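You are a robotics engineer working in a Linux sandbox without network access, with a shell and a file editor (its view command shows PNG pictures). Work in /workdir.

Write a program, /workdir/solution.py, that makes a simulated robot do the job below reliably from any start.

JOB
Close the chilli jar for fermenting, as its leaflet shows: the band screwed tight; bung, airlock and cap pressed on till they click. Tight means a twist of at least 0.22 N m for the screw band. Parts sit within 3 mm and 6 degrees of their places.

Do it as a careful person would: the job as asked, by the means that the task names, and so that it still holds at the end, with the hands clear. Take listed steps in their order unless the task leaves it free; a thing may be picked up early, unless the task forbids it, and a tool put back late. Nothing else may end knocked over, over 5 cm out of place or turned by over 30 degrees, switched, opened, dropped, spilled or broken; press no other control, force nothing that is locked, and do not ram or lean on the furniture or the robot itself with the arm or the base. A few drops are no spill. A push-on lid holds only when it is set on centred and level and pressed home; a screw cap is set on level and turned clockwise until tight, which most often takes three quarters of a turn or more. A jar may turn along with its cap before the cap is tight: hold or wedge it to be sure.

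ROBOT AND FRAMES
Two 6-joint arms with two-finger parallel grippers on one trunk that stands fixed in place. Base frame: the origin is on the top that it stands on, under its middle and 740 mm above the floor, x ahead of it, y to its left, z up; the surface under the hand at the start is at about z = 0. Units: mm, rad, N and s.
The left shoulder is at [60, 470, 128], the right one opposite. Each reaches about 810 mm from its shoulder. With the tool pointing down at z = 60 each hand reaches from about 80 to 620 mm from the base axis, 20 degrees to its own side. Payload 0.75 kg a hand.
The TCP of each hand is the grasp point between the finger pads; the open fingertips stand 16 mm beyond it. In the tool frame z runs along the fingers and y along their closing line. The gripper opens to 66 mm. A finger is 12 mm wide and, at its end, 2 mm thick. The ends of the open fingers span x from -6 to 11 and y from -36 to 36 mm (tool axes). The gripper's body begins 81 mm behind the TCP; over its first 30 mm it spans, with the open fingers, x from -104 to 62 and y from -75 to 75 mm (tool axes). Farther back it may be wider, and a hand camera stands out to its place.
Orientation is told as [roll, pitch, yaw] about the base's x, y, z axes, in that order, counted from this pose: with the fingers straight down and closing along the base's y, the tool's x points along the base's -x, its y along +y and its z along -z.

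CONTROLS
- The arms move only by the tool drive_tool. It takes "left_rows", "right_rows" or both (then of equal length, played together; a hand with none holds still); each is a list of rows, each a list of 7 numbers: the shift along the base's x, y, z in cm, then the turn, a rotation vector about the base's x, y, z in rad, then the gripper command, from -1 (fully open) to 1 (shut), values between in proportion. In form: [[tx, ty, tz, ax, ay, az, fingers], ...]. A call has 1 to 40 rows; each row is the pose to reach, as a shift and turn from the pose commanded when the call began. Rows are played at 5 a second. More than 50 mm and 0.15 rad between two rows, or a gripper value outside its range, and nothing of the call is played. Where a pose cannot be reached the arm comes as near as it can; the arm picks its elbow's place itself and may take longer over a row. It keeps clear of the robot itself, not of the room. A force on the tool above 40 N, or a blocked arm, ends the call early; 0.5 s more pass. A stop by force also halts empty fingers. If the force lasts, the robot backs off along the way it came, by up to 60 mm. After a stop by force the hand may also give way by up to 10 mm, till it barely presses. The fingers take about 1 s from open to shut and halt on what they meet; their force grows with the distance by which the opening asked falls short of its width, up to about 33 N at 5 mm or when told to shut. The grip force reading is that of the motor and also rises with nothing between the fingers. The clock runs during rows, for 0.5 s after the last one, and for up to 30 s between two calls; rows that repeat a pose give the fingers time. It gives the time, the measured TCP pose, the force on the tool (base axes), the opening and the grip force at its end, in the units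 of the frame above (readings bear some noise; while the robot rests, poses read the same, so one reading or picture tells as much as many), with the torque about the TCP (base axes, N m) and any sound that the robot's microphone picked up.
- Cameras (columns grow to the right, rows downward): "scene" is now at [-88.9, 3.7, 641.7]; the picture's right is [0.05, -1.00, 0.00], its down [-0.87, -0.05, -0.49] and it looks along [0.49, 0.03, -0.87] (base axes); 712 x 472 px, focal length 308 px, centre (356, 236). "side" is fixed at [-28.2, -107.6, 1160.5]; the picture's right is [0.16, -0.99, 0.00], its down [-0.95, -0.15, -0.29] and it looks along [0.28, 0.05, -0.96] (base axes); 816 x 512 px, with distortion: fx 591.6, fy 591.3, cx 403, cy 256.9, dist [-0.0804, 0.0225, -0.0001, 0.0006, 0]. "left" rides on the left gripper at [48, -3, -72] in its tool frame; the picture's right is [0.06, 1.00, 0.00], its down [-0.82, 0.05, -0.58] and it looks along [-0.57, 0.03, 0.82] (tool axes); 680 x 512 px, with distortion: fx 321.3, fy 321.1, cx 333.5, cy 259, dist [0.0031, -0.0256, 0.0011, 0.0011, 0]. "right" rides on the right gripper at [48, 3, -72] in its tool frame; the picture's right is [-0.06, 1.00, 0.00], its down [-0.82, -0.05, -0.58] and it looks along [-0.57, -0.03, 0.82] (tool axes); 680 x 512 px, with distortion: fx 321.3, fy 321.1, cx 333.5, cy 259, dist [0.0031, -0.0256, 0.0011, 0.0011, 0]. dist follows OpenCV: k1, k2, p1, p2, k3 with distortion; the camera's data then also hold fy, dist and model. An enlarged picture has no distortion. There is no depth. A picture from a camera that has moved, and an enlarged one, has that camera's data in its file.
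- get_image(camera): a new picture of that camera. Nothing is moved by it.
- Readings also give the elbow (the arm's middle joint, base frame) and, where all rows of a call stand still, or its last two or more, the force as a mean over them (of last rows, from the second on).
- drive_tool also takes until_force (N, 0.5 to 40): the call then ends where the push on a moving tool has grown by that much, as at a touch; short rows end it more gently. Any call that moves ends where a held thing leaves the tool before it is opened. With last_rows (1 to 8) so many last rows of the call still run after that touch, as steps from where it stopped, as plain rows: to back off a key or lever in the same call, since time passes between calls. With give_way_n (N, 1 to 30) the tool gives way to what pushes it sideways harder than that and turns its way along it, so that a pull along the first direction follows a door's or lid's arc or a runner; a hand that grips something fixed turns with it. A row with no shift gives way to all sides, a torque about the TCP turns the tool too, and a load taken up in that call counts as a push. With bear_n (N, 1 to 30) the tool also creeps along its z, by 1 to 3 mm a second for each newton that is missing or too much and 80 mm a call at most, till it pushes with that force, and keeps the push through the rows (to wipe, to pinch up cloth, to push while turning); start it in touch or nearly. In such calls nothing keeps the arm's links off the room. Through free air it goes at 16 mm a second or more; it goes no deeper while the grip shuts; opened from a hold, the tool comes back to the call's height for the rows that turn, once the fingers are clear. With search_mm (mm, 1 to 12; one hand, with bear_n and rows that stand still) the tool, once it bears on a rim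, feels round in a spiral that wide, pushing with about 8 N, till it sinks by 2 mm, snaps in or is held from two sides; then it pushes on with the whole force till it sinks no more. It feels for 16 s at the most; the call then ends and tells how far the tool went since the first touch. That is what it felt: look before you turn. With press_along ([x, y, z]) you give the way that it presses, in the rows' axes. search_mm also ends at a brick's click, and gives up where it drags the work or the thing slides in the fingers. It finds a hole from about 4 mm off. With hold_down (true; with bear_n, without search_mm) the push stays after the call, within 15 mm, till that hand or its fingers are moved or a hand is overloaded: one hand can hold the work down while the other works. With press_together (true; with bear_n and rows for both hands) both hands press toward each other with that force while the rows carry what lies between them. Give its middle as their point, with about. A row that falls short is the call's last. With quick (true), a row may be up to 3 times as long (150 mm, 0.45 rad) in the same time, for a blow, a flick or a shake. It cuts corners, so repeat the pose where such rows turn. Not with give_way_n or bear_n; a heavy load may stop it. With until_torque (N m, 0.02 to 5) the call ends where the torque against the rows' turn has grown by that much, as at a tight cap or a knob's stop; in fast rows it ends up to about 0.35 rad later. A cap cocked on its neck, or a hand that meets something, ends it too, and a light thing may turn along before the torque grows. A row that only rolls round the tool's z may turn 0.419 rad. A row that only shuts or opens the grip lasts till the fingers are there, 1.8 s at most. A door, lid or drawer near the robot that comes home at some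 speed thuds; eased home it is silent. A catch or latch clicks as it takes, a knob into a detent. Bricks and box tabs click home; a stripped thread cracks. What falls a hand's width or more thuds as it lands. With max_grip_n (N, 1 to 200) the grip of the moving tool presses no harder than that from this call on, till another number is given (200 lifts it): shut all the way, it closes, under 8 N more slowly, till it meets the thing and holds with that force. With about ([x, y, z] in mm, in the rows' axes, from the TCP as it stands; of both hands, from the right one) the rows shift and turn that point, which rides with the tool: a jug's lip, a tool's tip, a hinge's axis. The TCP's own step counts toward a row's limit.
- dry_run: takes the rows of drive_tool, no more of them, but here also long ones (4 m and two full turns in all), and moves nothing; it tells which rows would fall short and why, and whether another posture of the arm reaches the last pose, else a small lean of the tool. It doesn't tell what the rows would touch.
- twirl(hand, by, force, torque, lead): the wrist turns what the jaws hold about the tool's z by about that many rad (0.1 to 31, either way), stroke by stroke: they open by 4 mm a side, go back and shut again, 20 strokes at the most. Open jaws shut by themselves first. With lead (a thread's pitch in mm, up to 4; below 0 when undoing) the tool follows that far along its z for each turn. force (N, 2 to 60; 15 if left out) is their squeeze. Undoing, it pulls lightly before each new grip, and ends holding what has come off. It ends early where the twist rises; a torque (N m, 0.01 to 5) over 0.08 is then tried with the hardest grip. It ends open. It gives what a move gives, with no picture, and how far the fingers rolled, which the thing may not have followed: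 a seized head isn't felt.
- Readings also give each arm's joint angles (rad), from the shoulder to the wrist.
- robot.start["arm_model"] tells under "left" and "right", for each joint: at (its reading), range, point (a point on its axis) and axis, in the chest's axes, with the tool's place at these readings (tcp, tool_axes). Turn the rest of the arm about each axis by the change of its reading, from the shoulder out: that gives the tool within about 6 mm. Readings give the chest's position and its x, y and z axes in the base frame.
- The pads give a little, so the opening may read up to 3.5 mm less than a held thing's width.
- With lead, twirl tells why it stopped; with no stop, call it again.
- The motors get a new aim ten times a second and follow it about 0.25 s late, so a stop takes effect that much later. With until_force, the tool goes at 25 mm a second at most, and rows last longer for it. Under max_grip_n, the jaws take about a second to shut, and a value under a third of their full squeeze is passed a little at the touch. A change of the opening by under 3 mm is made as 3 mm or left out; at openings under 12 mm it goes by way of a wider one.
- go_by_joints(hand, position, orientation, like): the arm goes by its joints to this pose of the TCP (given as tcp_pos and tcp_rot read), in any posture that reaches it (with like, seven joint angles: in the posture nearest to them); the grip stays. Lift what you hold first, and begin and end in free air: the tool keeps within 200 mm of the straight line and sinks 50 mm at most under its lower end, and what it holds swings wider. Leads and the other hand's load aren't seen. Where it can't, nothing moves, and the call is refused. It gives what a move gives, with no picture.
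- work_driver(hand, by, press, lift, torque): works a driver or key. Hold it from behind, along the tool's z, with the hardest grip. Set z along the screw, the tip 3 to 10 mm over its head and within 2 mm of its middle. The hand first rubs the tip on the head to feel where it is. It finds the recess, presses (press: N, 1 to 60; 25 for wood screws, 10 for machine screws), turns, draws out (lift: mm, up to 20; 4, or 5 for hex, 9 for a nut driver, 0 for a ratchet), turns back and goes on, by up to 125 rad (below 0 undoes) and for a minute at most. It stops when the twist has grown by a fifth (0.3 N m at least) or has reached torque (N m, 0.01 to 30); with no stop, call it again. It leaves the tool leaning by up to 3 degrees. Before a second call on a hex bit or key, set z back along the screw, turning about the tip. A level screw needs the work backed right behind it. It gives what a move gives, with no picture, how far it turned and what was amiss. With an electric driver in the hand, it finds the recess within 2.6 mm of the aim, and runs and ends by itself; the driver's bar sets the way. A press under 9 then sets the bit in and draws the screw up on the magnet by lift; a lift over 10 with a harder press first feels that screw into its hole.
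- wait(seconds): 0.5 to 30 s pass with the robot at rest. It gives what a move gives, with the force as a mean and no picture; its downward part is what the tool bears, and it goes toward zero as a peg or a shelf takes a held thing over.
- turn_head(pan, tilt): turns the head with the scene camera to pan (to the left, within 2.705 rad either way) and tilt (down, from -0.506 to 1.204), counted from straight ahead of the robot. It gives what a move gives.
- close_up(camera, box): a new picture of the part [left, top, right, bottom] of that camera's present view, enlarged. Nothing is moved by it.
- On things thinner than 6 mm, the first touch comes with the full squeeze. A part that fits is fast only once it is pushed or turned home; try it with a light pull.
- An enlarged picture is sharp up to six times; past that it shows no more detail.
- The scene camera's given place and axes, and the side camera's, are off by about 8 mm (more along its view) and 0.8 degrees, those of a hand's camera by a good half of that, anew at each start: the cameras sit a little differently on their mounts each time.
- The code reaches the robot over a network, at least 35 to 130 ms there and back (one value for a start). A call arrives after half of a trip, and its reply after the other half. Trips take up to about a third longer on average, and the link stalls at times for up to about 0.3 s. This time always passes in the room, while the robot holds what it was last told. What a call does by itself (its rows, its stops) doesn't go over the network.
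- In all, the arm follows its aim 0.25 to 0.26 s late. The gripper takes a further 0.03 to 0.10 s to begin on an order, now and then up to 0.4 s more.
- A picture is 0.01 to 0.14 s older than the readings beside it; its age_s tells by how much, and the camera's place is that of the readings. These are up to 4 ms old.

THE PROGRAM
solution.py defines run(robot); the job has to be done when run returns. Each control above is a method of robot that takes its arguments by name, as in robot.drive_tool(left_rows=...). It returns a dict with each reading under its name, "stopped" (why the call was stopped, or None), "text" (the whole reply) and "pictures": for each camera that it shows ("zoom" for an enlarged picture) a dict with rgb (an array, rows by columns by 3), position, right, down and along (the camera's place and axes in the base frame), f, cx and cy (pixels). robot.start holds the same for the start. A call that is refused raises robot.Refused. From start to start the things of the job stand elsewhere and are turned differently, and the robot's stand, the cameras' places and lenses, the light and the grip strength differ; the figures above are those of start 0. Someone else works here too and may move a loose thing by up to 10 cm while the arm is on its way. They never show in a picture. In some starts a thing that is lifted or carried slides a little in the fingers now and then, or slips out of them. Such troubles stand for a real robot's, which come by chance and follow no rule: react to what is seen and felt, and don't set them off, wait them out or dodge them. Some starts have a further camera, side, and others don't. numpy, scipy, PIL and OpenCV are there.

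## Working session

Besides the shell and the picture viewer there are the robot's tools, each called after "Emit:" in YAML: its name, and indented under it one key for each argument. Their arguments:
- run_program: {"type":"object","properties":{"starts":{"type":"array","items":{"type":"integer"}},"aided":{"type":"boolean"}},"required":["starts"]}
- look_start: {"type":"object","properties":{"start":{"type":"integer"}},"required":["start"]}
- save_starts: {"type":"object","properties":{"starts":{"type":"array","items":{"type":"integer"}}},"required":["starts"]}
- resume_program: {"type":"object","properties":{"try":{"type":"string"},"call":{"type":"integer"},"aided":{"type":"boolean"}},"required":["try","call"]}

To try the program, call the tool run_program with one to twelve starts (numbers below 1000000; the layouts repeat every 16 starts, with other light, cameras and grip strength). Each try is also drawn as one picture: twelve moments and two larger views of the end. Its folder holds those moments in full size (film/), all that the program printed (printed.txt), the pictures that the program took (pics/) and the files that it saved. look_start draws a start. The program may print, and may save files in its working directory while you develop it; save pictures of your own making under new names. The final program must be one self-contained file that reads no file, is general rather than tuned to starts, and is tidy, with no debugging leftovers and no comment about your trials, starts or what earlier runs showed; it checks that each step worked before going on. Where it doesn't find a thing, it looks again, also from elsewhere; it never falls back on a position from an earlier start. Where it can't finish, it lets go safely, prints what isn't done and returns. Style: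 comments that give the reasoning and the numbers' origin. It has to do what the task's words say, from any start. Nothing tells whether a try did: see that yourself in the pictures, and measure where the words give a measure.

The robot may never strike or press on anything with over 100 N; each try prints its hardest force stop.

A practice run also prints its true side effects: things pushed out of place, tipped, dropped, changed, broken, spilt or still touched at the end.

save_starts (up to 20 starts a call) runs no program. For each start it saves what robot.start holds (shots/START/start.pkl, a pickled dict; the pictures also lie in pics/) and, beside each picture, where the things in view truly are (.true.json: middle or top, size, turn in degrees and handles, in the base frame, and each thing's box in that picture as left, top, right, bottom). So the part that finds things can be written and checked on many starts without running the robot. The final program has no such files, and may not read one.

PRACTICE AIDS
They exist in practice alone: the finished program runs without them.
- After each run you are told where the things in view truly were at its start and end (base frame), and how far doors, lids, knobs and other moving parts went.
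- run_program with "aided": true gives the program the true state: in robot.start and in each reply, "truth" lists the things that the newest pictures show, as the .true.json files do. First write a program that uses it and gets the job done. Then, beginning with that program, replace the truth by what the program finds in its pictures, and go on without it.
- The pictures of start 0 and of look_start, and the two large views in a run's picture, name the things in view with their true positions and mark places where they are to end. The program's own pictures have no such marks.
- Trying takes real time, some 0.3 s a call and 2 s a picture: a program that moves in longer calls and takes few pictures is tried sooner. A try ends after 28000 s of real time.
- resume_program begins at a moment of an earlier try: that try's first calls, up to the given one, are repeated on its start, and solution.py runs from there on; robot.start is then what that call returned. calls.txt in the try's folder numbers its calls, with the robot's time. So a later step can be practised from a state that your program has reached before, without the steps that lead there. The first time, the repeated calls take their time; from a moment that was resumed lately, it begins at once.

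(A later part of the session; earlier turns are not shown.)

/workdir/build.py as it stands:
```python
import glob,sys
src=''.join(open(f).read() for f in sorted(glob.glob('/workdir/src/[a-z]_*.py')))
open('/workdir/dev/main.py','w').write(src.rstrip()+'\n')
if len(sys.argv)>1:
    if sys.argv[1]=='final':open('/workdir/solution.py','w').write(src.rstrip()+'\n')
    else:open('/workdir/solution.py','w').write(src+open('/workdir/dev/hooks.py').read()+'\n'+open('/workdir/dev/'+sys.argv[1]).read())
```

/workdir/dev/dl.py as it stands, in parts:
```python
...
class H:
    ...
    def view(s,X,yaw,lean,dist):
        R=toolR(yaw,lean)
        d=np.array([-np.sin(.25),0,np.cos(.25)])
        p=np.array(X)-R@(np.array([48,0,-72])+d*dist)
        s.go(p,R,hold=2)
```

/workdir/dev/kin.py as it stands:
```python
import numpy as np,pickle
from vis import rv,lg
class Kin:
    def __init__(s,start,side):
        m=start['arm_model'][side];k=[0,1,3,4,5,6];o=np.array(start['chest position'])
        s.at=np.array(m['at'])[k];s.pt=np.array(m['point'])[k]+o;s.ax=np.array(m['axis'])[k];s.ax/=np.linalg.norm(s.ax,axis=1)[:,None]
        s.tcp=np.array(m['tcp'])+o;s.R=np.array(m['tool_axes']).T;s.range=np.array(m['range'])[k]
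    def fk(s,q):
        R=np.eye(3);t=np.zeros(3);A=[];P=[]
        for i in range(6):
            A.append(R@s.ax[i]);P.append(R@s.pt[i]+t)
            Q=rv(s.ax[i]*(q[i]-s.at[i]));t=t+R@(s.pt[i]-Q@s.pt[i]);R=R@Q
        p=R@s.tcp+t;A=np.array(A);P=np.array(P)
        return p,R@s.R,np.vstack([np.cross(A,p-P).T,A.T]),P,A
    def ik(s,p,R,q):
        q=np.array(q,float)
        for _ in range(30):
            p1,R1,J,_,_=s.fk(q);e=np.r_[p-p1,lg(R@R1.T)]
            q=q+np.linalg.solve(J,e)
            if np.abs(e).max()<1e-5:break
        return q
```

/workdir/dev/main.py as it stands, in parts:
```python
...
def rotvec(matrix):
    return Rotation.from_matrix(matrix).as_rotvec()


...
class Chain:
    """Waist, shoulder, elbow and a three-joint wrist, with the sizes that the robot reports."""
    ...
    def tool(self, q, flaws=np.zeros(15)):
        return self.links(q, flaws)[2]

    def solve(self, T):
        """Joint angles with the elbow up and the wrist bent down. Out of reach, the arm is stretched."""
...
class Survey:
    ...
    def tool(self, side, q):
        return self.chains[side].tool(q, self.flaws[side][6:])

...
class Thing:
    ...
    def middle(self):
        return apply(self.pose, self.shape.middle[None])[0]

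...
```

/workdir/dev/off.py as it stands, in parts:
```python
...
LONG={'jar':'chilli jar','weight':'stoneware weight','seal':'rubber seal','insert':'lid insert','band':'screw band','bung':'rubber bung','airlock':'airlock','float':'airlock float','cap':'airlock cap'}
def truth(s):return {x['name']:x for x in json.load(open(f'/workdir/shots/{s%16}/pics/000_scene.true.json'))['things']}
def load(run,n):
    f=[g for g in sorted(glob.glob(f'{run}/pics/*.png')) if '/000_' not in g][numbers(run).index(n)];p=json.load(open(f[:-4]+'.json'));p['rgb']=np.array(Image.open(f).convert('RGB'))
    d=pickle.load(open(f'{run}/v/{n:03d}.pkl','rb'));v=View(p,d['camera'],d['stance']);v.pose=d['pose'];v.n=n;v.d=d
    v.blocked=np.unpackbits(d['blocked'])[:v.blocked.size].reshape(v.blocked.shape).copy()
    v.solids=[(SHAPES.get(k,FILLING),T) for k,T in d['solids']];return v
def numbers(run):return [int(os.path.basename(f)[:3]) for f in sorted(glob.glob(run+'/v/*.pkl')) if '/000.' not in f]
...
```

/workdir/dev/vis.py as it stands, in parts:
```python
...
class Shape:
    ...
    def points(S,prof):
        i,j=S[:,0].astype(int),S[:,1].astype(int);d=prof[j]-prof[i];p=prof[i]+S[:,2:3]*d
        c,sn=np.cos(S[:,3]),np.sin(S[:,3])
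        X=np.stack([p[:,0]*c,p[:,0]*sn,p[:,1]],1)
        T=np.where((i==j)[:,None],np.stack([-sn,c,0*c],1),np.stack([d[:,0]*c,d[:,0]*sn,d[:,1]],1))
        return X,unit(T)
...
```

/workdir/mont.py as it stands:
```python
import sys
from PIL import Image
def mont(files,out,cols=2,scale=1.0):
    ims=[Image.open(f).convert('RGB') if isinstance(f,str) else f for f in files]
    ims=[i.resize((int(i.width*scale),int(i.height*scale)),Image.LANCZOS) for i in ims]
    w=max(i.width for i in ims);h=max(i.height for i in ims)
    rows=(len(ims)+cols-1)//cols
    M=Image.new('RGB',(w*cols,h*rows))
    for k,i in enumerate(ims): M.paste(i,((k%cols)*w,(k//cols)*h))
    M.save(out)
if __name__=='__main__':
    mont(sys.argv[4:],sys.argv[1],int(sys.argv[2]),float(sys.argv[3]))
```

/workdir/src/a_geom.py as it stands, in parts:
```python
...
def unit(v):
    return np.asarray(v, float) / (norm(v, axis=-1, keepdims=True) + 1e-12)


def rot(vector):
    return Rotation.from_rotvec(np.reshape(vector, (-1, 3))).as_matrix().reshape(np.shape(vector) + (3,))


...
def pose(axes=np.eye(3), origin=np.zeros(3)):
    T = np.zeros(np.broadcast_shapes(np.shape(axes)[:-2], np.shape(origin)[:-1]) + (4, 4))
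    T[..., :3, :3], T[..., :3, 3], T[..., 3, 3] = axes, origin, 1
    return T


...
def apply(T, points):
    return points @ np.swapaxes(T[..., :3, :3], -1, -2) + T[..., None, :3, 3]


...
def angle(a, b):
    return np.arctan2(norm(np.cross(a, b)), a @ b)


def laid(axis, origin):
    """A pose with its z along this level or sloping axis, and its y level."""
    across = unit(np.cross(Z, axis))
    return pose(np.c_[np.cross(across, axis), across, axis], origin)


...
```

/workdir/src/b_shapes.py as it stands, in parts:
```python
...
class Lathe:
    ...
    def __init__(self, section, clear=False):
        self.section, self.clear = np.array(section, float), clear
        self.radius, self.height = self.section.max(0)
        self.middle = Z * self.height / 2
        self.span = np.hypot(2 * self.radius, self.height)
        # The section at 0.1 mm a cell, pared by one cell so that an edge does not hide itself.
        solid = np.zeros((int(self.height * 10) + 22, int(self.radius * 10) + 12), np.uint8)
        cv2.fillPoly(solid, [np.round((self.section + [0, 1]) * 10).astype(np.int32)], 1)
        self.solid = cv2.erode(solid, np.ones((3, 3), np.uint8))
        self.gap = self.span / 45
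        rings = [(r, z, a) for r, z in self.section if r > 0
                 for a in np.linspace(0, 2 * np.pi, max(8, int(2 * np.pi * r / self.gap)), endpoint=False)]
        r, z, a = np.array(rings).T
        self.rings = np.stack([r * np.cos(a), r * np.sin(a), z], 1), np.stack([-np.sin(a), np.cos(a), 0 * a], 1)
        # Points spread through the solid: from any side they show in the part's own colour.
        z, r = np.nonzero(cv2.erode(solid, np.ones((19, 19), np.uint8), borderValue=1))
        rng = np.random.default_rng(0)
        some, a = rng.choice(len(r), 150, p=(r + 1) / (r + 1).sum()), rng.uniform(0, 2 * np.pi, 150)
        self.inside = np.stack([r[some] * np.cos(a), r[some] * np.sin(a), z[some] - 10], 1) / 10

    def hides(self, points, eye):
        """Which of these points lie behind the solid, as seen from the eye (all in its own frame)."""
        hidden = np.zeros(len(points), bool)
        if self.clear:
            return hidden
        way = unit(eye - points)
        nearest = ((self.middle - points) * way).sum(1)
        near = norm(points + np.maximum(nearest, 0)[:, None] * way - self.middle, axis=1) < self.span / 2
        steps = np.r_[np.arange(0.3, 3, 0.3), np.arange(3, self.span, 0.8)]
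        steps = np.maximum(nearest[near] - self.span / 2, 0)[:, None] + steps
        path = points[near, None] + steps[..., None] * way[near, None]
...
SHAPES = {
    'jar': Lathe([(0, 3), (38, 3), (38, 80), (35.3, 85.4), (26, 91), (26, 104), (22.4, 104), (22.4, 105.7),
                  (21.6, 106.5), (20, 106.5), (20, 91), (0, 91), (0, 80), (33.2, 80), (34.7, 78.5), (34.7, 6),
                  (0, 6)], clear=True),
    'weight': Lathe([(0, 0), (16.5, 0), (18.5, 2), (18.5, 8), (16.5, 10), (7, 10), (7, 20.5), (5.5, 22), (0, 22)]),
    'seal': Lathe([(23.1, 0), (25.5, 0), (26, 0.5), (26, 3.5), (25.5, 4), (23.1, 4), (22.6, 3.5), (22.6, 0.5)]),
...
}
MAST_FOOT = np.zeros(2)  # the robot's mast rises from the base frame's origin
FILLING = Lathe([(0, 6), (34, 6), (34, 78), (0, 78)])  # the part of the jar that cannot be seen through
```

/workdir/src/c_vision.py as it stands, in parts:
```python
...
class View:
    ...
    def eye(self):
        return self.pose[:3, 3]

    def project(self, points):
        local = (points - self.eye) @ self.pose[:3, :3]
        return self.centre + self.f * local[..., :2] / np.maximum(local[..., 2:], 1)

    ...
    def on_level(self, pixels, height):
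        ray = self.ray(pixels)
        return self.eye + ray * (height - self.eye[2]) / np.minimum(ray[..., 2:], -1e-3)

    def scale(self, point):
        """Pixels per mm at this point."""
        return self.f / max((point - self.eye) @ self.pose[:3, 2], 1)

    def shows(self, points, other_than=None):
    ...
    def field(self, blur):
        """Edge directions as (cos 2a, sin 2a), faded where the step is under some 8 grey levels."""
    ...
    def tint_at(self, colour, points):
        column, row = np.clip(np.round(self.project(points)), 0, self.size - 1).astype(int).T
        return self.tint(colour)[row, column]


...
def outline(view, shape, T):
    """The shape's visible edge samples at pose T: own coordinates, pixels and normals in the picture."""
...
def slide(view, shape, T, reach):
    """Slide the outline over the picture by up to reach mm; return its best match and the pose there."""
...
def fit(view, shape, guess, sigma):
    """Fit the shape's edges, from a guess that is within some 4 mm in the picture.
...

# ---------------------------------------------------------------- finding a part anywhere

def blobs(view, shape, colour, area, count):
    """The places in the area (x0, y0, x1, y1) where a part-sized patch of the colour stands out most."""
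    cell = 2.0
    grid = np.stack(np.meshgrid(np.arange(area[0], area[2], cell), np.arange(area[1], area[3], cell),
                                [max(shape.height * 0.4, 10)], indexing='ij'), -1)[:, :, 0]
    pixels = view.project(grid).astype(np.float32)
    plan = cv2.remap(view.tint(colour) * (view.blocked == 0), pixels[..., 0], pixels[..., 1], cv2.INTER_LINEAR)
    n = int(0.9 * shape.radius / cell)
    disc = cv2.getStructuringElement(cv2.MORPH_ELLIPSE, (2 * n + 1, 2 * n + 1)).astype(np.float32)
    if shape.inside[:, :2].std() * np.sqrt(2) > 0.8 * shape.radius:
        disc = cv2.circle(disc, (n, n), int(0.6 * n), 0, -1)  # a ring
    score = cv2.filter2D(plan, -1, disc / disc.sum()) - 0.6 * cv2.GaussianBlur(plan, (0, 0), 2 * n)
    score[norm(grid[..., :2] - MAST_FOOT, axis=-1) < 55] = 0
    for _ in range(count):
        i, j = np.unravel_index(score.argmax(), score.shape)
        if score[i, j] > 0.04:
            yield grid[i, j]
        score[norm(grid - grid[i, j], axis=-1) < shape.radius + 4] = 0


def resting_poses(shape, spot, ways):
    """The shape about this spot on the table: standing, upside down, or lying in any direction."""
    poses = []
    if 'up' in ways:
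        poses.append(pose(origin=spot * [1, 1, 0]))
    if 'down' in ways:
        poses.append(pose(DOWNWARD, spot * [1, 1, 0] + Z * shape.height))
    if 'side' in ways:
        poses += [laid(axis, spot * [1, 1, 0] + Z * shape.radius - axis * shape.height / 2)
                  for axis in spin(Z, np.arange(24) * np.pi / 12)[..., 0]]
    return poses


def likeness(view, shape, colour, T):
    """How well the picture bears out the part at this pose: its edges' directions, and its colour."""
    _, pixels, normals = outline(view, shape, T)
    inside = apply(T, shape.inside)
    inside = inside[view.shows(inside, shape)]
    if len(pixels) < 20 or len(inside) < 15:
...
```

View /workdir/tmp/a.png

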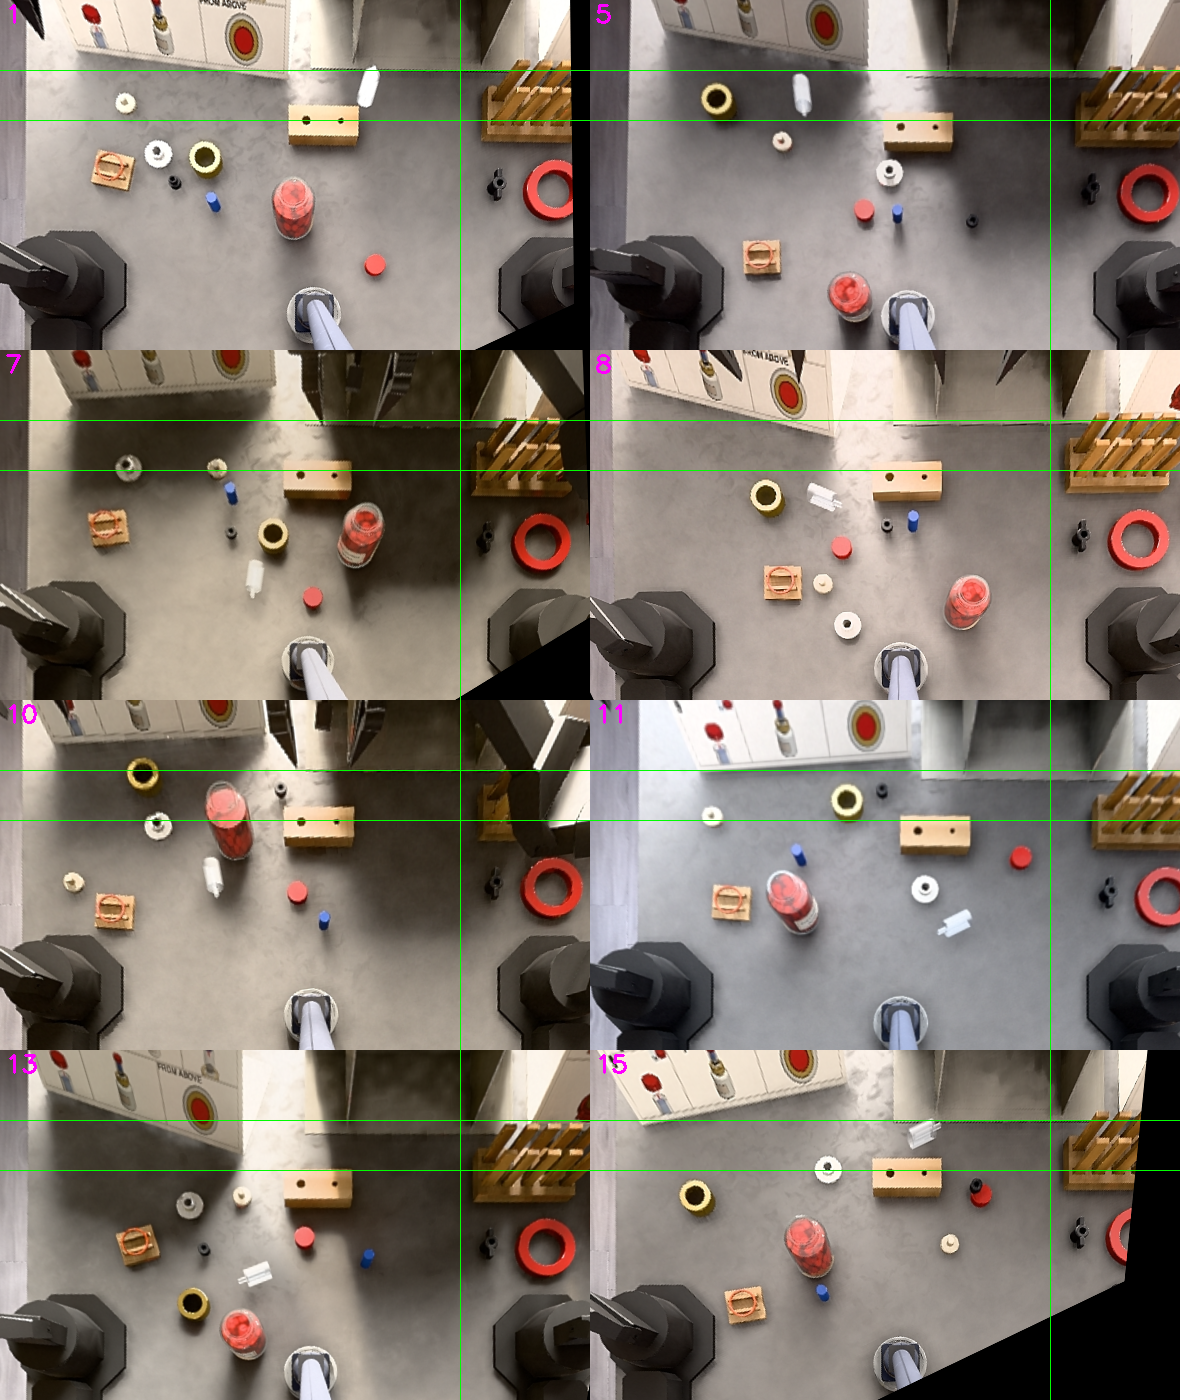

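```bash
cd /workdir && python3 - <<'E'
import re
p='src/b_shapes.py';s=open(p).read()
s=s.replace('''        self.inside = np.stack([r[some] * np.cos(a), r[some] * np.sin(a), z[some] - 10], 1) / 10
''','''        self.inside = np.stack([r[some] * np.cos(a), r[some] * np.sin(a), z[some] - 10], 1) / 10
        self.centroid = Z * self.inside[:, 2].mean()

    def depth(self, slope):
        """How far the solid reaches below its origin while its axis is this far from upright."""
        return (self.section @ [np.sin(slope), -np.cos(slope)]).max()

    def resting(self, axis, spot):
        """The pose with this axis in which it touches the spot's level, with its middle above the spot."""
        origin = (spot - axis * self.height / 2) * [1, 1, 0] + Z * (spot[2] + self.depth(angle(axis, Z)))
        return laid(axis, origin)
''')
s=s.replace('''MAST_FOOT = np.zeros(2)  # the robot's mast rises from the base frame's origin
''','')
open(p,'w').write(s)
p='src/a_geom.py';s=open(p).read()
s=s.replace('''    """A pose with its z along this level or sloping axis, and its y level."""
    across = unit(np.cross(Z, axis))
''','''    """A pose with its z along this axis, and its y level."""
    across = unit(np.cross(Z, axis)) if abs(axis[2]) < 0.99999 else Y
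''')
open(p,'w').write(s)
p='src/c_vision.py';s=open(p).read()
i=s.index('# ---------------------------------------------------------------- finding a part anywhere')
s=s[:i]+'''# ---------------------------------------------------------------- finding a part anywhere

# The table within the arms' reach, as a grid of 2 mm cells.
CELL = 2.0
GRID = np.stack(np.meshgrid(np.arange(-60, 560, CELL), np.arange(-420, 620, CELL), [0], indexing='ij'), -1)[:, :, 0]


def cell(points):
    index = np.round((points[..., :2] - GRID[0, 0, :2]) / CELL).astype(int)
    return tuple(np.moveaxis(np.clip(index, 0, np.array(GRID.shape[:2]) - 1), -1, 0))


def from_above(view, values, height):
    """Values given for each pixel, laid out on the grid as they lie at this height; 0 out of view."""
    pixels = view.project(GRID + Z * height).astype(np.float32)
    return cv2.remap((values * (view.blocked == 0)).astype(np.float32), pixels[..., 0], pixels[..., 1], cv2.INTER_LINEAR)


def blobs(view, shape, colour, area):
    """The places in the area (a mask on the grid) where a part-sized patch of the colour stands out most."""
    plan = from_above(view, view.tint(colour), max(shape.height * 0.4, 10))
    n = int(0.9 * shape.radius / CELL)
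    disc = cv2.getStructuringElement(cv2.MORPH_ELLIPSE, (2 * n + 1, 2 * n + 1)).astype(np.float32)
    if shape.inside[:, :2].std() * np.sqrt(2) > 0.8 * shape.radius:
        disc = cv2.circle(disc, (n, n), int(0.6 * n), 0, -1)  # a ring
    score = (cv2.filter2D(plan, -1, disc / disc.sum()) - 0.6 * cv2.GaussianBlur(plan, (0, 0), 2 * n)) * area
    for _ in range(9 if colour == 'black' else 5):  # shadows are black, too
        best = np.unravel_index(score.argmax(), score.shape)
        if score[best] < 0.04:
            return
        yield GRID[best]
        score[norm(GRID - GRID[best], axis=-1) < shape.radius + 4] = 0


def likeness(view, shape, colour, T):
    """How well the picture bears out the part at this pose: its edges' directions, and its colour."""
    _, pixels, normals = outline(view, shape, T)
    inside = apply(T, shape.inside)
    inside = inside[view.shows(inside, shape)]
    if len(pixels) < 20 or len(inside) < 15:
        return 0.0
    column, row = np.round(pixels).astype(int).T
    cos2, sin2 = view.field(1.5)[:, row, column]
    a, b = normals.T
    edges = np.mean(cos2 * (a * a - b * b) + sin2 * 2 * a * b)
    # The colour has to end at the outline: it is compared with a hem 4 mm outside.
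    hull = cv2.convexHull(pixels.astype(np.float32))[:, 0]
    hem = np.linspace(hull, np.roll(hull, 1, 0), 4, endpoint=False).reshape(-1, 2)
    length = np.tile(norm(hull - np.roll(hull, 1, 0), axis=1), 4)
    hem += unit(hem - hull.mean(0)) * 4 * view.scale(T[:3, 3])
    column, row = np.clip(np.round(hem), 0, view.size - 1).astype(int).T
    tint = view.tint_at(colour, inside).mean() - np.average(view.tint(colour)[row, column], weights=length)
    return edges * np.clip(0.2 + 1.3 * tint, 0.1, 1.0)


def search(view, shape, colour, area, slopes):
    """All plausible finds of the part, resting with its axis at one of these slopes, as (likeness, Fit)."""
    axes = [rot(Z * heading) @ rot(Y * slope) @ Z for slope in slopes
            for heading in (np.arange(24) * np.pi / 12 if np.sin(slope) > 0.1 else [0])]
    for spot in blobs(view, shape, colour, area):
        tried = [slide(view, shape, shape.resting(axis, spot), max(0.35 * shape.span, 18)) for axis in axes]
        tried.sort(key=lambda each: -each[0])
        for match, T in tried[:4]:
            if match > 0.2 and match > 0.75 * tried[0][0]:
                depth = 8 + 4 * (view.camera != 'scene')
                found = fit(view, shape, T, [depth] * 3 + [0.15 if abs(T[2, 2]) < 0.9 else 0.02, 0.02])
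                if found.share > 0.45:
                    yield likeness(view, shape, colour, found.pose), found


'''
open(p,'w').write(s)
E
python3 build.py && cat > dev/d1.py <<'E'
from off import *
COL=dict(jar='red',band='yellow',seal='orange',insert='white',cap='red',weight='white',airlock='white',bung='black',float='blue')
area=(norm(GRID,axis=-1)>60)&(norm(np.abs(GRID)-[60,470,0],axis=-1)>110)
for run in sorted(glob.glob('/workdir/runs/009*'))[int(sys.argv[1])::2]:
    s=int(run.split('start')[1]);T=truth(s);t0=time.time()
    vs=[v for v in(load(run,n) for n in numbers(run)[:16]) if v.camera=='scene' and v.f>500];out=[]
    for nm in COL:
        sh=SHAPES[nm]
        ways={'airlock':(np.pi/2,),'jar':(0,),'seal':(0,)}.get(nm,(0,np.pi));good=[0];bad=[(0,0,0)];t=T[LONG[nm]];det=''
        for v in vs:
            for l,f in search(v,sh,COL[nm],area,ways):
                m=apply(f.pose,sh.middle[None])[0];m=v.on_level(v.project(m),t['centre'][2]);a=f.pose[:3,2]
                near=ok=norm(m[:2]-t['centre'][:2])<32
                if t['tilt']==90:ok&=a@[np.cos(np.radians(t['yaw'])),np.sin(np.radians(t['yaw'])),0]<-.95
                else:ok&=a[2]*np.cos(np.radians(t['tilt']))>.9
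                w=[k for k,u in T.items() if norm(m[:2]-u['centre'][:2])<35]
                good.append(l) if ok else bad.append((l,str('flip' if near else w[0] if w else tuple(m[:2].round().astype(int).tolist()))))
        g,b=max(good),max(bad);out.append(f'{nm[:3]} {g:.2f}/{b[0]:.2f}'+(f'{b[1]}' if g<b[0]+.1 else ''))
    print(s,len(vs),f'{time.time()-t0:.0f}s',*out,flush=True)
E
cd dev && (OMP_NUM_THREADS=1 python3 d1.py 0 & OMP_NUM_THREADS=1 python3 d1.py 1; wait)
```

```text
33 6 16s jar 0.56/0.11 ban 0.93/0.70 sea 0.87/0.34 ins 0.77/0.73stoneware weight cap 0.94/0.71 wei 0.84/0.92flip air 0.66/0.55 bun 0.66/0.53 flo 0.92/0.89flip
34 6 16s jar 0.43/0.15 ban 0.92/0.66 sea 0.86/0.21 ins 0.80/0.68 cap 0.94/0.78 wei 0.87/0.94flip air 0.57/0.43 bun 0.67/0.68flip flo 0.89/0.85flip
36 6 16s jar 0.58/0.36 ban 0.81/0.59 sea 0.50/0.21 ins 0.76/0.73stoneware weight cap 0.93/0.57 wei 0.76/0.93flip air 0.74/0.61 bun 0.62/0.69flip flo 0.90/0.86flip
35 6 17s jar 0.52/0.13 ban 0.92/0.70 sea 0.75/0.21 ins 0.73/0.58 cap 0.94/0.75 wei 0.66/0.77flip air 0.70/0.53 bun 0.56/0.49flip flo 0.87/0.86flip
37 6 14s jar 0.59/0.17 ban 0.92/0.64 sea 0.85/0.16 ins 0.76/0.68stoneware weight cap 0.94/0.73 wei 0.84/0.93flip air 0.65/0.58flip bun 0.68/0.51 flo 0.90/0.88flip
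38 6 16s jar 0.53/0.12 ban 0.92/0.68 sea 0.90/0.21 ins 0.78/0.71stoneware weight cap 0.94/0.70 wei 0.73/0.94flip air 0.52/0.40 bun 0.61/0.68flip flo 0.90/0.89flip
39 6 17s jar 0.58/0.12 ban 0.54/0.72flip sea 0.63/0.10 ins 0.73/0.61 cap 0.92/0.69 wei 0.78/0.86flip air 0.49/0.44lid insert bun 0.67/0.61flip flo 0.88/0.85flip
40 6 16s jar 0.60/0.16 ban 0.66/0.68flip sea 0.86/0.12 ins 0.69/0.73stoneware weight cap 0.94/0.75 wei 0.77/0.94flip air 0.59/0.44 bun 0.53/0.70flip flo 0.93/0.92flip
42 6 15s jar 0.43/0.20 ban 0.92/0.65 sea 0.62/0.15 ins 0.80/0.67 cap 0.92/0.72 wei 0.71/0.84flip air 0.61/0.52flip bun 0.54/0.48flip flo 0.90/0.87flip
41 6 16s jar 0.56/0.16 ban 0.92/0.39 sea 0.87/0.14 ins 0.69/0.56 cap 0.94/0.73 wei 0.00/0.70flip air 0.58/0.47 bun 0.45/0.31 flo 0.88/0.86flip
44 6 16s jar 0.53/0.29 ban 0.93/0.62 sea 0.85/0.24 ins 0.73/0.72stoneware weight cap 0.95/0.77 wei 0.80/0.89flip air 0.59/0.47 bun 0.70/0.60 flo 0.86/0.87flip
43 6 16s jar 0.55/0.13 ban 0.92/0.39 sea 0.87/0.36 ins 0.83/0.73 cap 0.93/0.73 wei 0.82/0.91flip air 0.56/0.66(494, -77) bun 0.42/0.47flip flo 0.92/0.89flip
```

```bash
cd /workdir && cat > dev/d7.py <<'E'
from off import *
from collections import defaultdict
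COL=dict(jar='red',band='yellow',seal='orange',insert='white',cap='red',weight='white',airlock='white',bung='black',float='blue')
def ev(view,shape,T):
    _,px,nr=outline(view,shape,T);c,r=np.round(px).astype(int).T
    sc=view.scale(T[:3,3]);f=view.field(max(1.5,round(sc/3)))[:,r,c];a,b=nr.T
    m=f[0]*(a*a-b*b)+f[1]*2*a*b
    # recall
    F=view.field(max(1.5,round(sc/3)));mask=np.zeros(F.shape[1:],np.uint8);cv2.fillConvexPoly(mask,cv2.convexHull(px.astype(np.int32)),1)
    return m.mean(),(m-.15).sum()*shape.gap/shape.span,(m-.3).sum()*shape.gap/shape.span
res=defaultdict(list)
for run in sorted(glob.glob('/workdir/runs/009*'))[int(sys.argv[1])::2]:
    s=int(run.split('start')[1]);TT=truth(s)
    for n in numbers(run):
        d=pickle.load(open(f'{run}/v/{n:03d}.pkl','rb'))
        if d['camera']=='scene':continue
        v=None
        for nm,f in d['fits']:
            if nm in('fingers','jar','seal') or f[1]<.25 or f[3]<.7:continue
            if v is None:v=load(run,n)
            sh=SHAPES[nm];T=f[0]
            if sh.span*v.scale(T[:3,3])<70:continue
            m=apply(T,sh.middle[None])[0];out=[]
            for sign in (1,-1):
                ax=T[:3,2]*sign;ax=Z*np.sign(ax[2]) if abs(ax[2])>.7 else unit(ax*[1,1,0])
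                G=laid(ax,m-ax*sh.height/2);G=slide(v,sh,G,8)[1];g=fit(v,sh,G,[3]*3+[.05]*2)
                out.append(ev(v,sh,g.pose)+(g.support,) if g.pose is not None else (0,0,0,0))
            if nm=='bung' and TT[LONG[nm]]['tilt']>90:out=out[::-1]
            res[nm].append((s,n,sh.span*v.scale(T[:3,3]),*np.array(out[0]),*(np.array(out[0])-out[1])))
for nm,r in res.items():
    r=np.array(r);print(nm,len(r),'wrong',(r[:,7:]<0).sum(0),'med',np.median(r[:,3:],0),'min',r[:,7:].min(0))
    b=r[r[:,2]>150]
    if len(b):print('   big',len(b),'wrong',(b[:,7:]<0).sum(0),'min',b[:,7:].min(0), b[b[:,8]<0][:,:3].tolist())
E
cd dev && (OMP_NUM_THREADS=1 python3 d7.py 0 >../tmp/o0.txt & OMP_NUM_THREADS=1 python3 d7.py 1 >../tmp/o1.txt; wait); cat ../tmp/o0.txt ../tmp/o1.txt
```

```text
band 9 wrong [1 1 1 1] med [0.91 8.63 6.93 0.59 0.25 2.12 2.29 0.28] min [-0.12 -1.54 -1.41 -0.08]
insert 17 wrong [0 0 0 0] med [0.75 6.14 4.68 0.57 0.2  1.79 1.88 0.2 ] min [0.07 0.39 0.5  0.16]
   big 5 wrong [0 0 0 0] min [0.24 2.29 2.37 0.18] []
bung 2 wrong [0 0 0 0] med [0.68 5.   3.57 0.52 0.3  2.89 2.83 0.24] min [0.18 1.96 1.85 0.18]
   big 2 wrong [0 0 0 0] min [0.18 1.96 1.85 0.18] []
airlock 4 wrong [0 0 0 0] med [0.76 3.04 2.3  0.66 0.61 2.99 3.11 0.45] min [0.58 2.61 2.62 0.41]
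   big 4 wrong [0 0 0 0] min [0.58 2.61 2.62 0.41] []
cap 1 wrong [0 0 0 0] med [0.93 5.99 4.84 0.72 0.34 2.16 2.31 0.28] min [0.34 2.16 2.31 0.28]
insert 12 wrong [0 1 0 0] med [0.77 6.05 4.54 0.57 0.2  1.82 1.9  0.23] min [ 0.03 -0.09  0.03  0.12]
   big 4 wrong [0 0 0 0] min [0.2  1.91 1.99 0.16] []
band 3 wrong [0 0 0 0] med [0.93 8.32 6.6  0.6  0.27 2.91 2.94 0.24] min [0.26 2.68 2.67 0.23]
bung 6 wrong [0 0 0 0] med [0.78 5.71 4.35 0.65 0.31 2.55 2.66 0.33] min [0.27 2.12 2.25 0.29]
   big 4 wrong [0 0 0 0] min [0.29 2.44 2.56 0.29] []
airlock 5 wrong [0 0 0 0] med [0.68 2.81 2.12 0.67 0.5  2.63 2.63 0.45] min [0.43 2.37 2.35 0.34]
   big 5 wrong [0 0 0 0] min [0.43 2.37 2.35 0.34] []
float 1 wrong [0 0 0 0] med [0.87 3.46 2.74 0.64 0.13 0.59 0.6  0.13] min [0.13 0.59 0.6  0.13]
cap 2 wrong [0 0 0 0] med [0.87 5.55 4.39 0.66 0.33 2.21 2.35 0.25] min [0.3  1.92 2.07 0.2 ]
weight 1 wrong [1 0 0 0] med [ 0.73  5.45  4.05  0.55 -0.08  1.12  0.7   0.08] min [-0.08  1.12  0.7   0.08]
```

```bash
cd /workdir && ls runs/00[5678]*/ | grep -v '^$' | head -70; cat dev/t1.py; head -c 1500 runs/007_start0/printed.txt; sed -n 1,200p runs/008_start0/log.txt | grep '#' | sed -n 18,45p
```

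```text
runs/005_start0/:
calls.txt
film
film.png
log.pkl
pics
printed.txt
solution.py
runs/005_start16/:
calls.txt
film
film.png
log.pkl
pics
printed.txt
solution.py
runs/006_start0/:
calls.txt
film
film.png
log.pkl
pics
printed.txt
solution.py
runs/006_start3/:
calls.txt
film
film.png
log.pkl
pics
printed.txt
solution.py
runs/006_start4/:
calls.txt
film
film.png
log.pkl
pics
printed.txt
solution.py
runs/007_start0/:
calls.txt
film
film.png
log.pkl
pics
printed.txt
solution.py
runs/007_start16/:
calls.txt
film
film.png
log.pkl
pics
printed.txt
solution.py
runs/008_start0/:
calls.txt
ck_cal.pkl
ck_wp.pkl
film
film.png
log.txt
pics
printed.txt
solution.py
v
from main import *
import pickle,time
np.set_printoptions(precision=2,suppress=True,linewidth=200)
st=pickle.load(open('../shots/0/start.pkl','rb'))
ch={s:Chain(st['arm_model'][s],np.array(st['chest position'])) for s in('left','right')}
def reading(r,s):return pose(Rotation.from_euler('xyz',r[s+'_tcp_rot']).as_matrix()@DOWNWARD,np.array(r[s+'_tcp_pos']))
for s in ch:
    q=ch[s].solve(reading(st,s));print(q.round(4)*1000,st[s+'_joint angles'],np.abs(ch[s].tool(q)-reading(st,s)).max())
mounts={s:inv(reading(st,s))@camera_pose(st['pictures'][s]) for s in ch}
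TR={'screw band':[383,362,0],'stoneware weight':[338,231,0],'airlock cap':[203,41,0],'airlock float':[292,-2,0],'lid insert':[382,151,0],'rubber seal':[140,297,16]}
for run in('005_start0','005_start16'):
    sv=Survey(ch,mounts);M={n:sv.new_mark(np.array(p)+[5,-7,0],p[2]) for n,p in TR.items()}
    out=pickle.load(open(f'../tmp/obs_{run}.pkl','rb'))
    import glob;from PIL import Image;fs=sorted(glob.glob(f'../runs/{run}/pics/*_left.png'))[1:];print(len(fs),len(out))
    for i,l in enumerate(out):
        l['pic']['rgb']=np.array(Image.open(fs[i]).convert('RGB'))
        q=ch['left'].solve(camera_pose(l['pic'])@inv(mounts['left']))
        v=View(l['pic'],'left',q) if 'rgb' in l['pic'] else None
        if v is None:print(l['pic'].keys());break
        C0=v.pose.copy();v.pose=sv.camera('left',q);t=time.time();res=[]
        for n,c,Ro,w,C in l['obs']:
            if np.linalg.norm(c-TR[n])>30:continue
            sh=SHAPES[n.split()[1]];G=pose(origin=sv.marks[M[n]]);m,G=slide(v,sh,G,35 if i<1 else 8);f=fit(v,sh,G,[8,8,8,.06,.06])
            res.append(f'{n.split()[1]} {m:.2f} {f.support:.2f} {f.pose[:3,3]-sv.marks[M[n]]}');sv.add(v,M[n],f)
        t1=time.time();sv.adjust(4);i%3 or print(i,round(t1-t,2),round(time.time()-t1,2),*res[:3])
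    print(sv.flaws['left'][:3],sv.flaws['left'][3:16]*1000,sv.flaws['left'][16:]);print((np.array(sv.marks)-list(TR.values())).T)
    print(np.sort((sv.misfits('left',sv.flaws['left'],np.array(sv.marks))**2).sum(1)).round(1))
  #24 t33 l n2 [ 0.21  0.92 -5.25]  p [339.6, 225.3, 30.2] F [0.8, -1.4, 3.4] T [0.03, 0.11, -0.07] w 32.0 0.0 left joints allow a turn about the tool's z of: [2.967, -2.967]
  #25 t35 l n4 [0. 0. 0.] {'max_grip_n': 20} p [340.3, 226.2, 29.4] F [0.7, -1.9, 4.9] T [0.18, -0.02, -0.01] w 12.5 17.4 left joints allow a turn about the tool's z of: [2.967, -2.967]
  #26 t36 l n4 [ 3.84 -3.04 44.69]  p [339.3, 227.2, 62.1] F [-0.9, 0.4, -5.9] T [-0.05, -0.11, 0.05] w 12.5 17.1 left joints allow a turn about the tool's z of: [2.967, -2.967]
  #27 t38 l n6 [-34.73 -47.4   96.22]  p [307.9, 180.3, 165.1] F [-5.0, 7.0, -2.9] T [0.0, -0.05, -0.08] w 12.5 17.0 left joints allow a turn about the tool's z of: [2.967, -2.967]
  #28 t40 l n5 [-55.08 -57.7   17.57]  p [252.6, 121.9, 182.0] F [-2.9, 5.5, -1.8] T [0.05, -0.03, -0.04] w 12.5 17.2 left joints allow a turn about the tool's z of: [2.967, -2.967]
```

```bash
cd /workdir && cat runs/007_start0/solution.py; cat dev/dl.py | head -50; cat dev/a6.py
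```

```text
import sys,os; sys.path.insert(0,'/workdir/dev')
from dl import *
def run(robot):
    log=[];S=int(os.getcwd().split('start')[-1])
    L=H(robot,'left',log)
    c=np.array([420.,470,200]);L.jgo(c,toolR(0));L.go(c)
    if S==0:
        for i in range(14):L.go(c+[0,-i,0],hold=0)
        for i in range(4):L.go(L.cp,hold=0)
        for i in range(10):L.go(L.cp+[0,-5,0],hold=0)
        for i in range(8):L.go(L.cp+[0,25*(-1)**i,0],hold=0)
        for i in range(8):L.go(L.cp+[0,25*(-1)**i,0],step=5,hold=0)
    if S==16:
        for i in range(25):L.go(c+[0,0,-i],hold=0)
        for i in range(8):L.go(L.cp+[0,0,-5],hold=0)
        for i in range(8):L.go(L.cp+[0,0,25*(-1)**i],hold=0)
        for i in range(4):L.go(L.cp,hold=4)
    pickle.dump(log,open('log.pkl','wb'))
import numpy as np, pickle, json, time
from scipy.spatial.transform import Rotation as Rot
R0=np.diag([-1.,1,-1])
def rpy2R(r): return Rot.from_euler('xyz',r).as_matrix()@R0
def R2rpy(R): return Rot.from_matrix(R@R0.T).as_euler('xyz')
def rv(v): return Rot.from_rotvec(v).as_matrix()
def lg(R): return Rot.from_matrix(R).as_rotvec()
def toolR(yaw,lean=0.,roll=0.):
    return rv([0,0,yaw])@rv([0,-lean,0])@R0@rv([0,0,roll])
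def proj(p,X):
    d=np.atleast_2d(X)-p['position']
    z=d@p['along']
    return np.stack([p['cx']+p['f']*(d@p['right'])/z,p['cy']+p['f']*(d@p['down'])/z],-1)
class H:
    def __init__(s,robot,side,log):
        s.r=robot;s.s=side;s.log=log;s.g=-1
        s.take(robot.start); s.cp=s.p.copy(); s.cR=s.R.copy()
    def take(s,r):
        s.last=r
        s.p=np.array(r[s.s+'_tcp_pos']);s.R=rpy2R(r[s.s+'_tcp_rot']);s.q=np.array(r[s.s+'_joint angles'])
        s.F=np.array(r[s.s+'_wrist_force']);s.T=np.array(r[s.s+'_torque']);s.w=r[s.s+'_grip_width']
    def rec(s,kind):
        s.log.append(dict(kind=kind,side=s.s,cp=s.cp.copy(),cR=s.cR.copy(),p=s.p,R=s.R,q=s.q,F=s.F,T=s.T,t=s.last['time'],w=s.w))
    def jgo(s,p,R):
        r=s.r.go_by_joints(hand=s.s,position=[float(x) for x in p],orientation=[float(x) for x in R2rpy(R)])
        s.take(r);s.cp=np.array(p,float);s.cR=R.copy();s.rec('jgo')
    def go(s,p,R=None,step=30.,hold=1,g=None,**kw):
        if R is None:R=s.cR
        if g is not None:s.g=g
        d=np.array(p,float)-s.cp;w=lg(R@s.cR.T)
        n=int(max(1,np.ceil(np.linalg.norm(d)/step),np.ceil(np.linalg.norm(w)/.14)))
        rows=[list(d*k/n/10)+list(w*k/n)+[s.g] for k in range(1,n+1)];rows+=[rows[-1]]*hold
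        r=s.r.drive_tool(**{s.s+'_rows':[[float(x) for x in q] for q in rows]},**kw)
        s.take(r);s.cp=np.array(p,float);s.cR=R.copy();s.rec('go')
        if r['stopped']:print('STOP',r['stopped'])
        return r
    def pic(s):
        p=s.r.get_image(camera=s.s)['pictures'][s.s]
        s.log.append(dict(kind='pic',side=s.s,pic=p,q=s.q,p=s.p,R=s.R,F=s.F,T=s.T,w=s.w,cp=s.cp.copy(),cR=s.cR.copy()));s.lp=p;return p
    def zoom(s,X,rad):
        c=proj(s.lp,X)[0];h=rad*s.lp['f']/np.linalg.norm(X-s.lp['position'])
        box=[int(max(0,c[0]-h*1.33)),int(max(0,c[1]-h)),int(min(679,c[0]+h*1.33)),int(min(511,c[1]+h))]
        p=s.r.close_up(camera=s.s,box=box)['pictures']['zoom']
        s.log.append(dict(kind='zoom',side=s.s,pic=p,q=s.q,p=s.p,R=s.R,w=s.w));return p
    def view(s,X,yaw,lean,dist):
        R=toolR(yaw,lean)
        d=np.array([-np.sin(.25),0,np.cos(.25)])
        p=np.array(X)-R@(np.array([48,0,-72])+d*dist)
        s.go(p,R,hold=2)
from kin import *
import sys
np.set_printoptions(precision=1,suppress=True,linewidth=200)
k6=[0,1,3,4,5,6]
for s in(0,16):
    st=pickle.load(open(f'../shots/0/start.pkl','rb'));K=Kin(st,'left')
    log=pickle.load(open(f'../runs/007_start{s}/log.pkl','rb'))
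    for l in log:
        q=l['q'][k6];c=K.ik(l['cp'],l['cR'],q);qr=K.ik(l['p'],l['R'],q);J=K.fk(q)[2]
        t=J.T@np.r_[l['F']/1000,l['T']]
        if s==0:print(l['cp'][1],l['p']-l['cp'],((qr-c)*1e3)[[0,5]],l['F'][1],l['T'][2])
        else:print(l['cp'][2],l['p']-l['cp'],((qr-c)*1e3)[[1,2,4]],t[[1,2,4]])
```

```bash
cd /workdir/dev && cat > k1.py <<'E'
from off import *
st=pickle.load(open('../shots/0/start.pkl','rb'));ch=Chain(st['arm_model']['left'],np.array(st['chest position']))
def jac(q):
    T=ch.tool(q);S=ch.tool(q+1e-5*np.eye(6))
    return np.c_[(S[:,:3,3]-T[:3,3])/1e-2,rotvec(S[:,:3,:3]@T[:3,:3].T)/1e-5]
for run in('007_start0','007_start16','006_start0','006_start3','006_start4'):
    log=[l for l in pickle.load(open(f'../runs/{run}/log.pkl','rb')) if l['kind']=='go' and l.get('side')=='left']
    if not log:continue
    D=[];Tq=[]
    for l in log:
        q=ch.solve(pose(l['R'],l['p']));c=ch.solve(pose(l['cR'],l['cp']));D.append((q-c)*1e3);Tq.append(jac(q)@np.r_[l['F'],l['T']])
    D=np.array(D);Tq=np.array(Tq);print(run,len(D))
    for j in range(6):
        A=np.c_[Tq[:,j],np.ones(len(D))];x=np.linalg.lstsq(A,D[:,j],rcond=None)[0];print('  ',j,'mrad/Nm, off',x,'res',(A@x-D[:,j]).std().round(2),'sd',D[:,j].std().round(2),'tq',Tq[:,j].min().round(2),Tq[:,j].max().round(2))
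E
python3 k1.py
```

```text
007_start0 45
   0 mrad/Nm, off [12.78 -1.96] res 4.04 sd 5.38 tq -0.7 0.56
   1 mrad/Nm, off [-6.78 18.1 ] res 5.25 sd 5.92 tq -0.66 1.25
   2 mrad/Nm, off [2.92 7.39] res 2.3 sd 5.68 tq -2.92 3.05
   3 mrad/Nm, off [-0.19  0.41] res 0.39 sd 0.39 tq -0.42 0.4
   4 mrad/Nm, off [0.35 2.43] res 2.15 sd 2.18 tq -1.78 1.59
   5 mrad/Nm, off [60.91 -2.55] res 1.68 sd 4.93 tq -0.13 0.11
007_start16 46
   0 mrad/Nm, off [-0.26  0.65] res 0.5 sd 0.5 tq -0.37 0.51
   1 mrad/Nm, off [ 7.81 14.59] res 1.57 sd 5.81 tq -1.46 1.5
   2 mrad/Nm, off [7.35 8.58] res 2.5 sd 5.8 tq -1.73 1.36
   3 mrad/Nm, off [3.95 0.75] res 0.9 sd 1.0 tq -0.17 0.32
   4 mrad/Nm, off [-4.58  1.63] res 2.53 sd 2.61 tq -0.51 0.2
   5 mrad/Nm, off [-0.17  0.52] res 0.57 sd 0.57 tq -0.04 0.13
006_start0 77
   0 mrad/Nm, off [11.98 -5.85] res 10.88 sd 11.8 tq -0.77 1.2
   1 mrad/Nm, off [-11.42 -26.22] res 65.99 sd 67.1 tq -1.94 2.66
   2 mrad/Nm, off [ 6.15 -9.09] res 200.91 sd 201.59 tq -4.63 4.64
   3 mrad/Nm, off [-117.63  371.51] res 694.29 sd 694.55 tq -0.31 0.4
   4 mrad/Nm, off [   4.43 -167.15] res 267.73 sd 267.88 tq -4.46 3.81
   5 mrad/Nm, off [ 195.6  -375.34] res 697.99 sd 698.14 tq -0.17 0.14
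006_start3 77
   0 mrad/Nm, off [14.59 -4.98] res 9.05 sd 10.52 tq -0.98 0.95
   1 mrad/Nm, off [ -4.69 -26.75] res 66.48 sd 66.61 tq -1.79 2.09
   2 mrad/Nm, off [ 1.57 -8.4 ] res 200.14 sd 200.17 tq -4.15 3.89
   3 mrad/Nm, off [-301.51  364.17] res 669.32 sd 671.13 tq -0.36 0.38
   4 mrad/Nm, off [   4.29 -165.65] res 267.65 sd 267.76 tq -3.99 3.45
   5 mrad/Nm, off [  18.91 -363.22] res 673.95 sd 673.95 tq -0.17 0.17
006_start4 77
   0 mrad/Nm, off [14.94 -7.98] res 25.11 sd 25.66 tq -0.99 0.75
   1 mrad/Nm, off [ -7.85 -25.66] res 65.34 sd 65.65 tq -1.65 2.03
   2 mrad/Nm, off [ 6.67 -1.76] res 184.85 sd 185.44 tq -4.2 3.91
   3 mrad/Nm, off [  2.5  272.77] res 534.88 sd 534.88 tq -0.33 0.3
   4 mrad/Nm, off [   1.94 -171.79] res 280.27 sd 280.29 tq -4.25 3.31
   5 mrad/Nm, off [-517.6  -272.85] res 536.0 sd 537.34 tq -0.13 0.16
```

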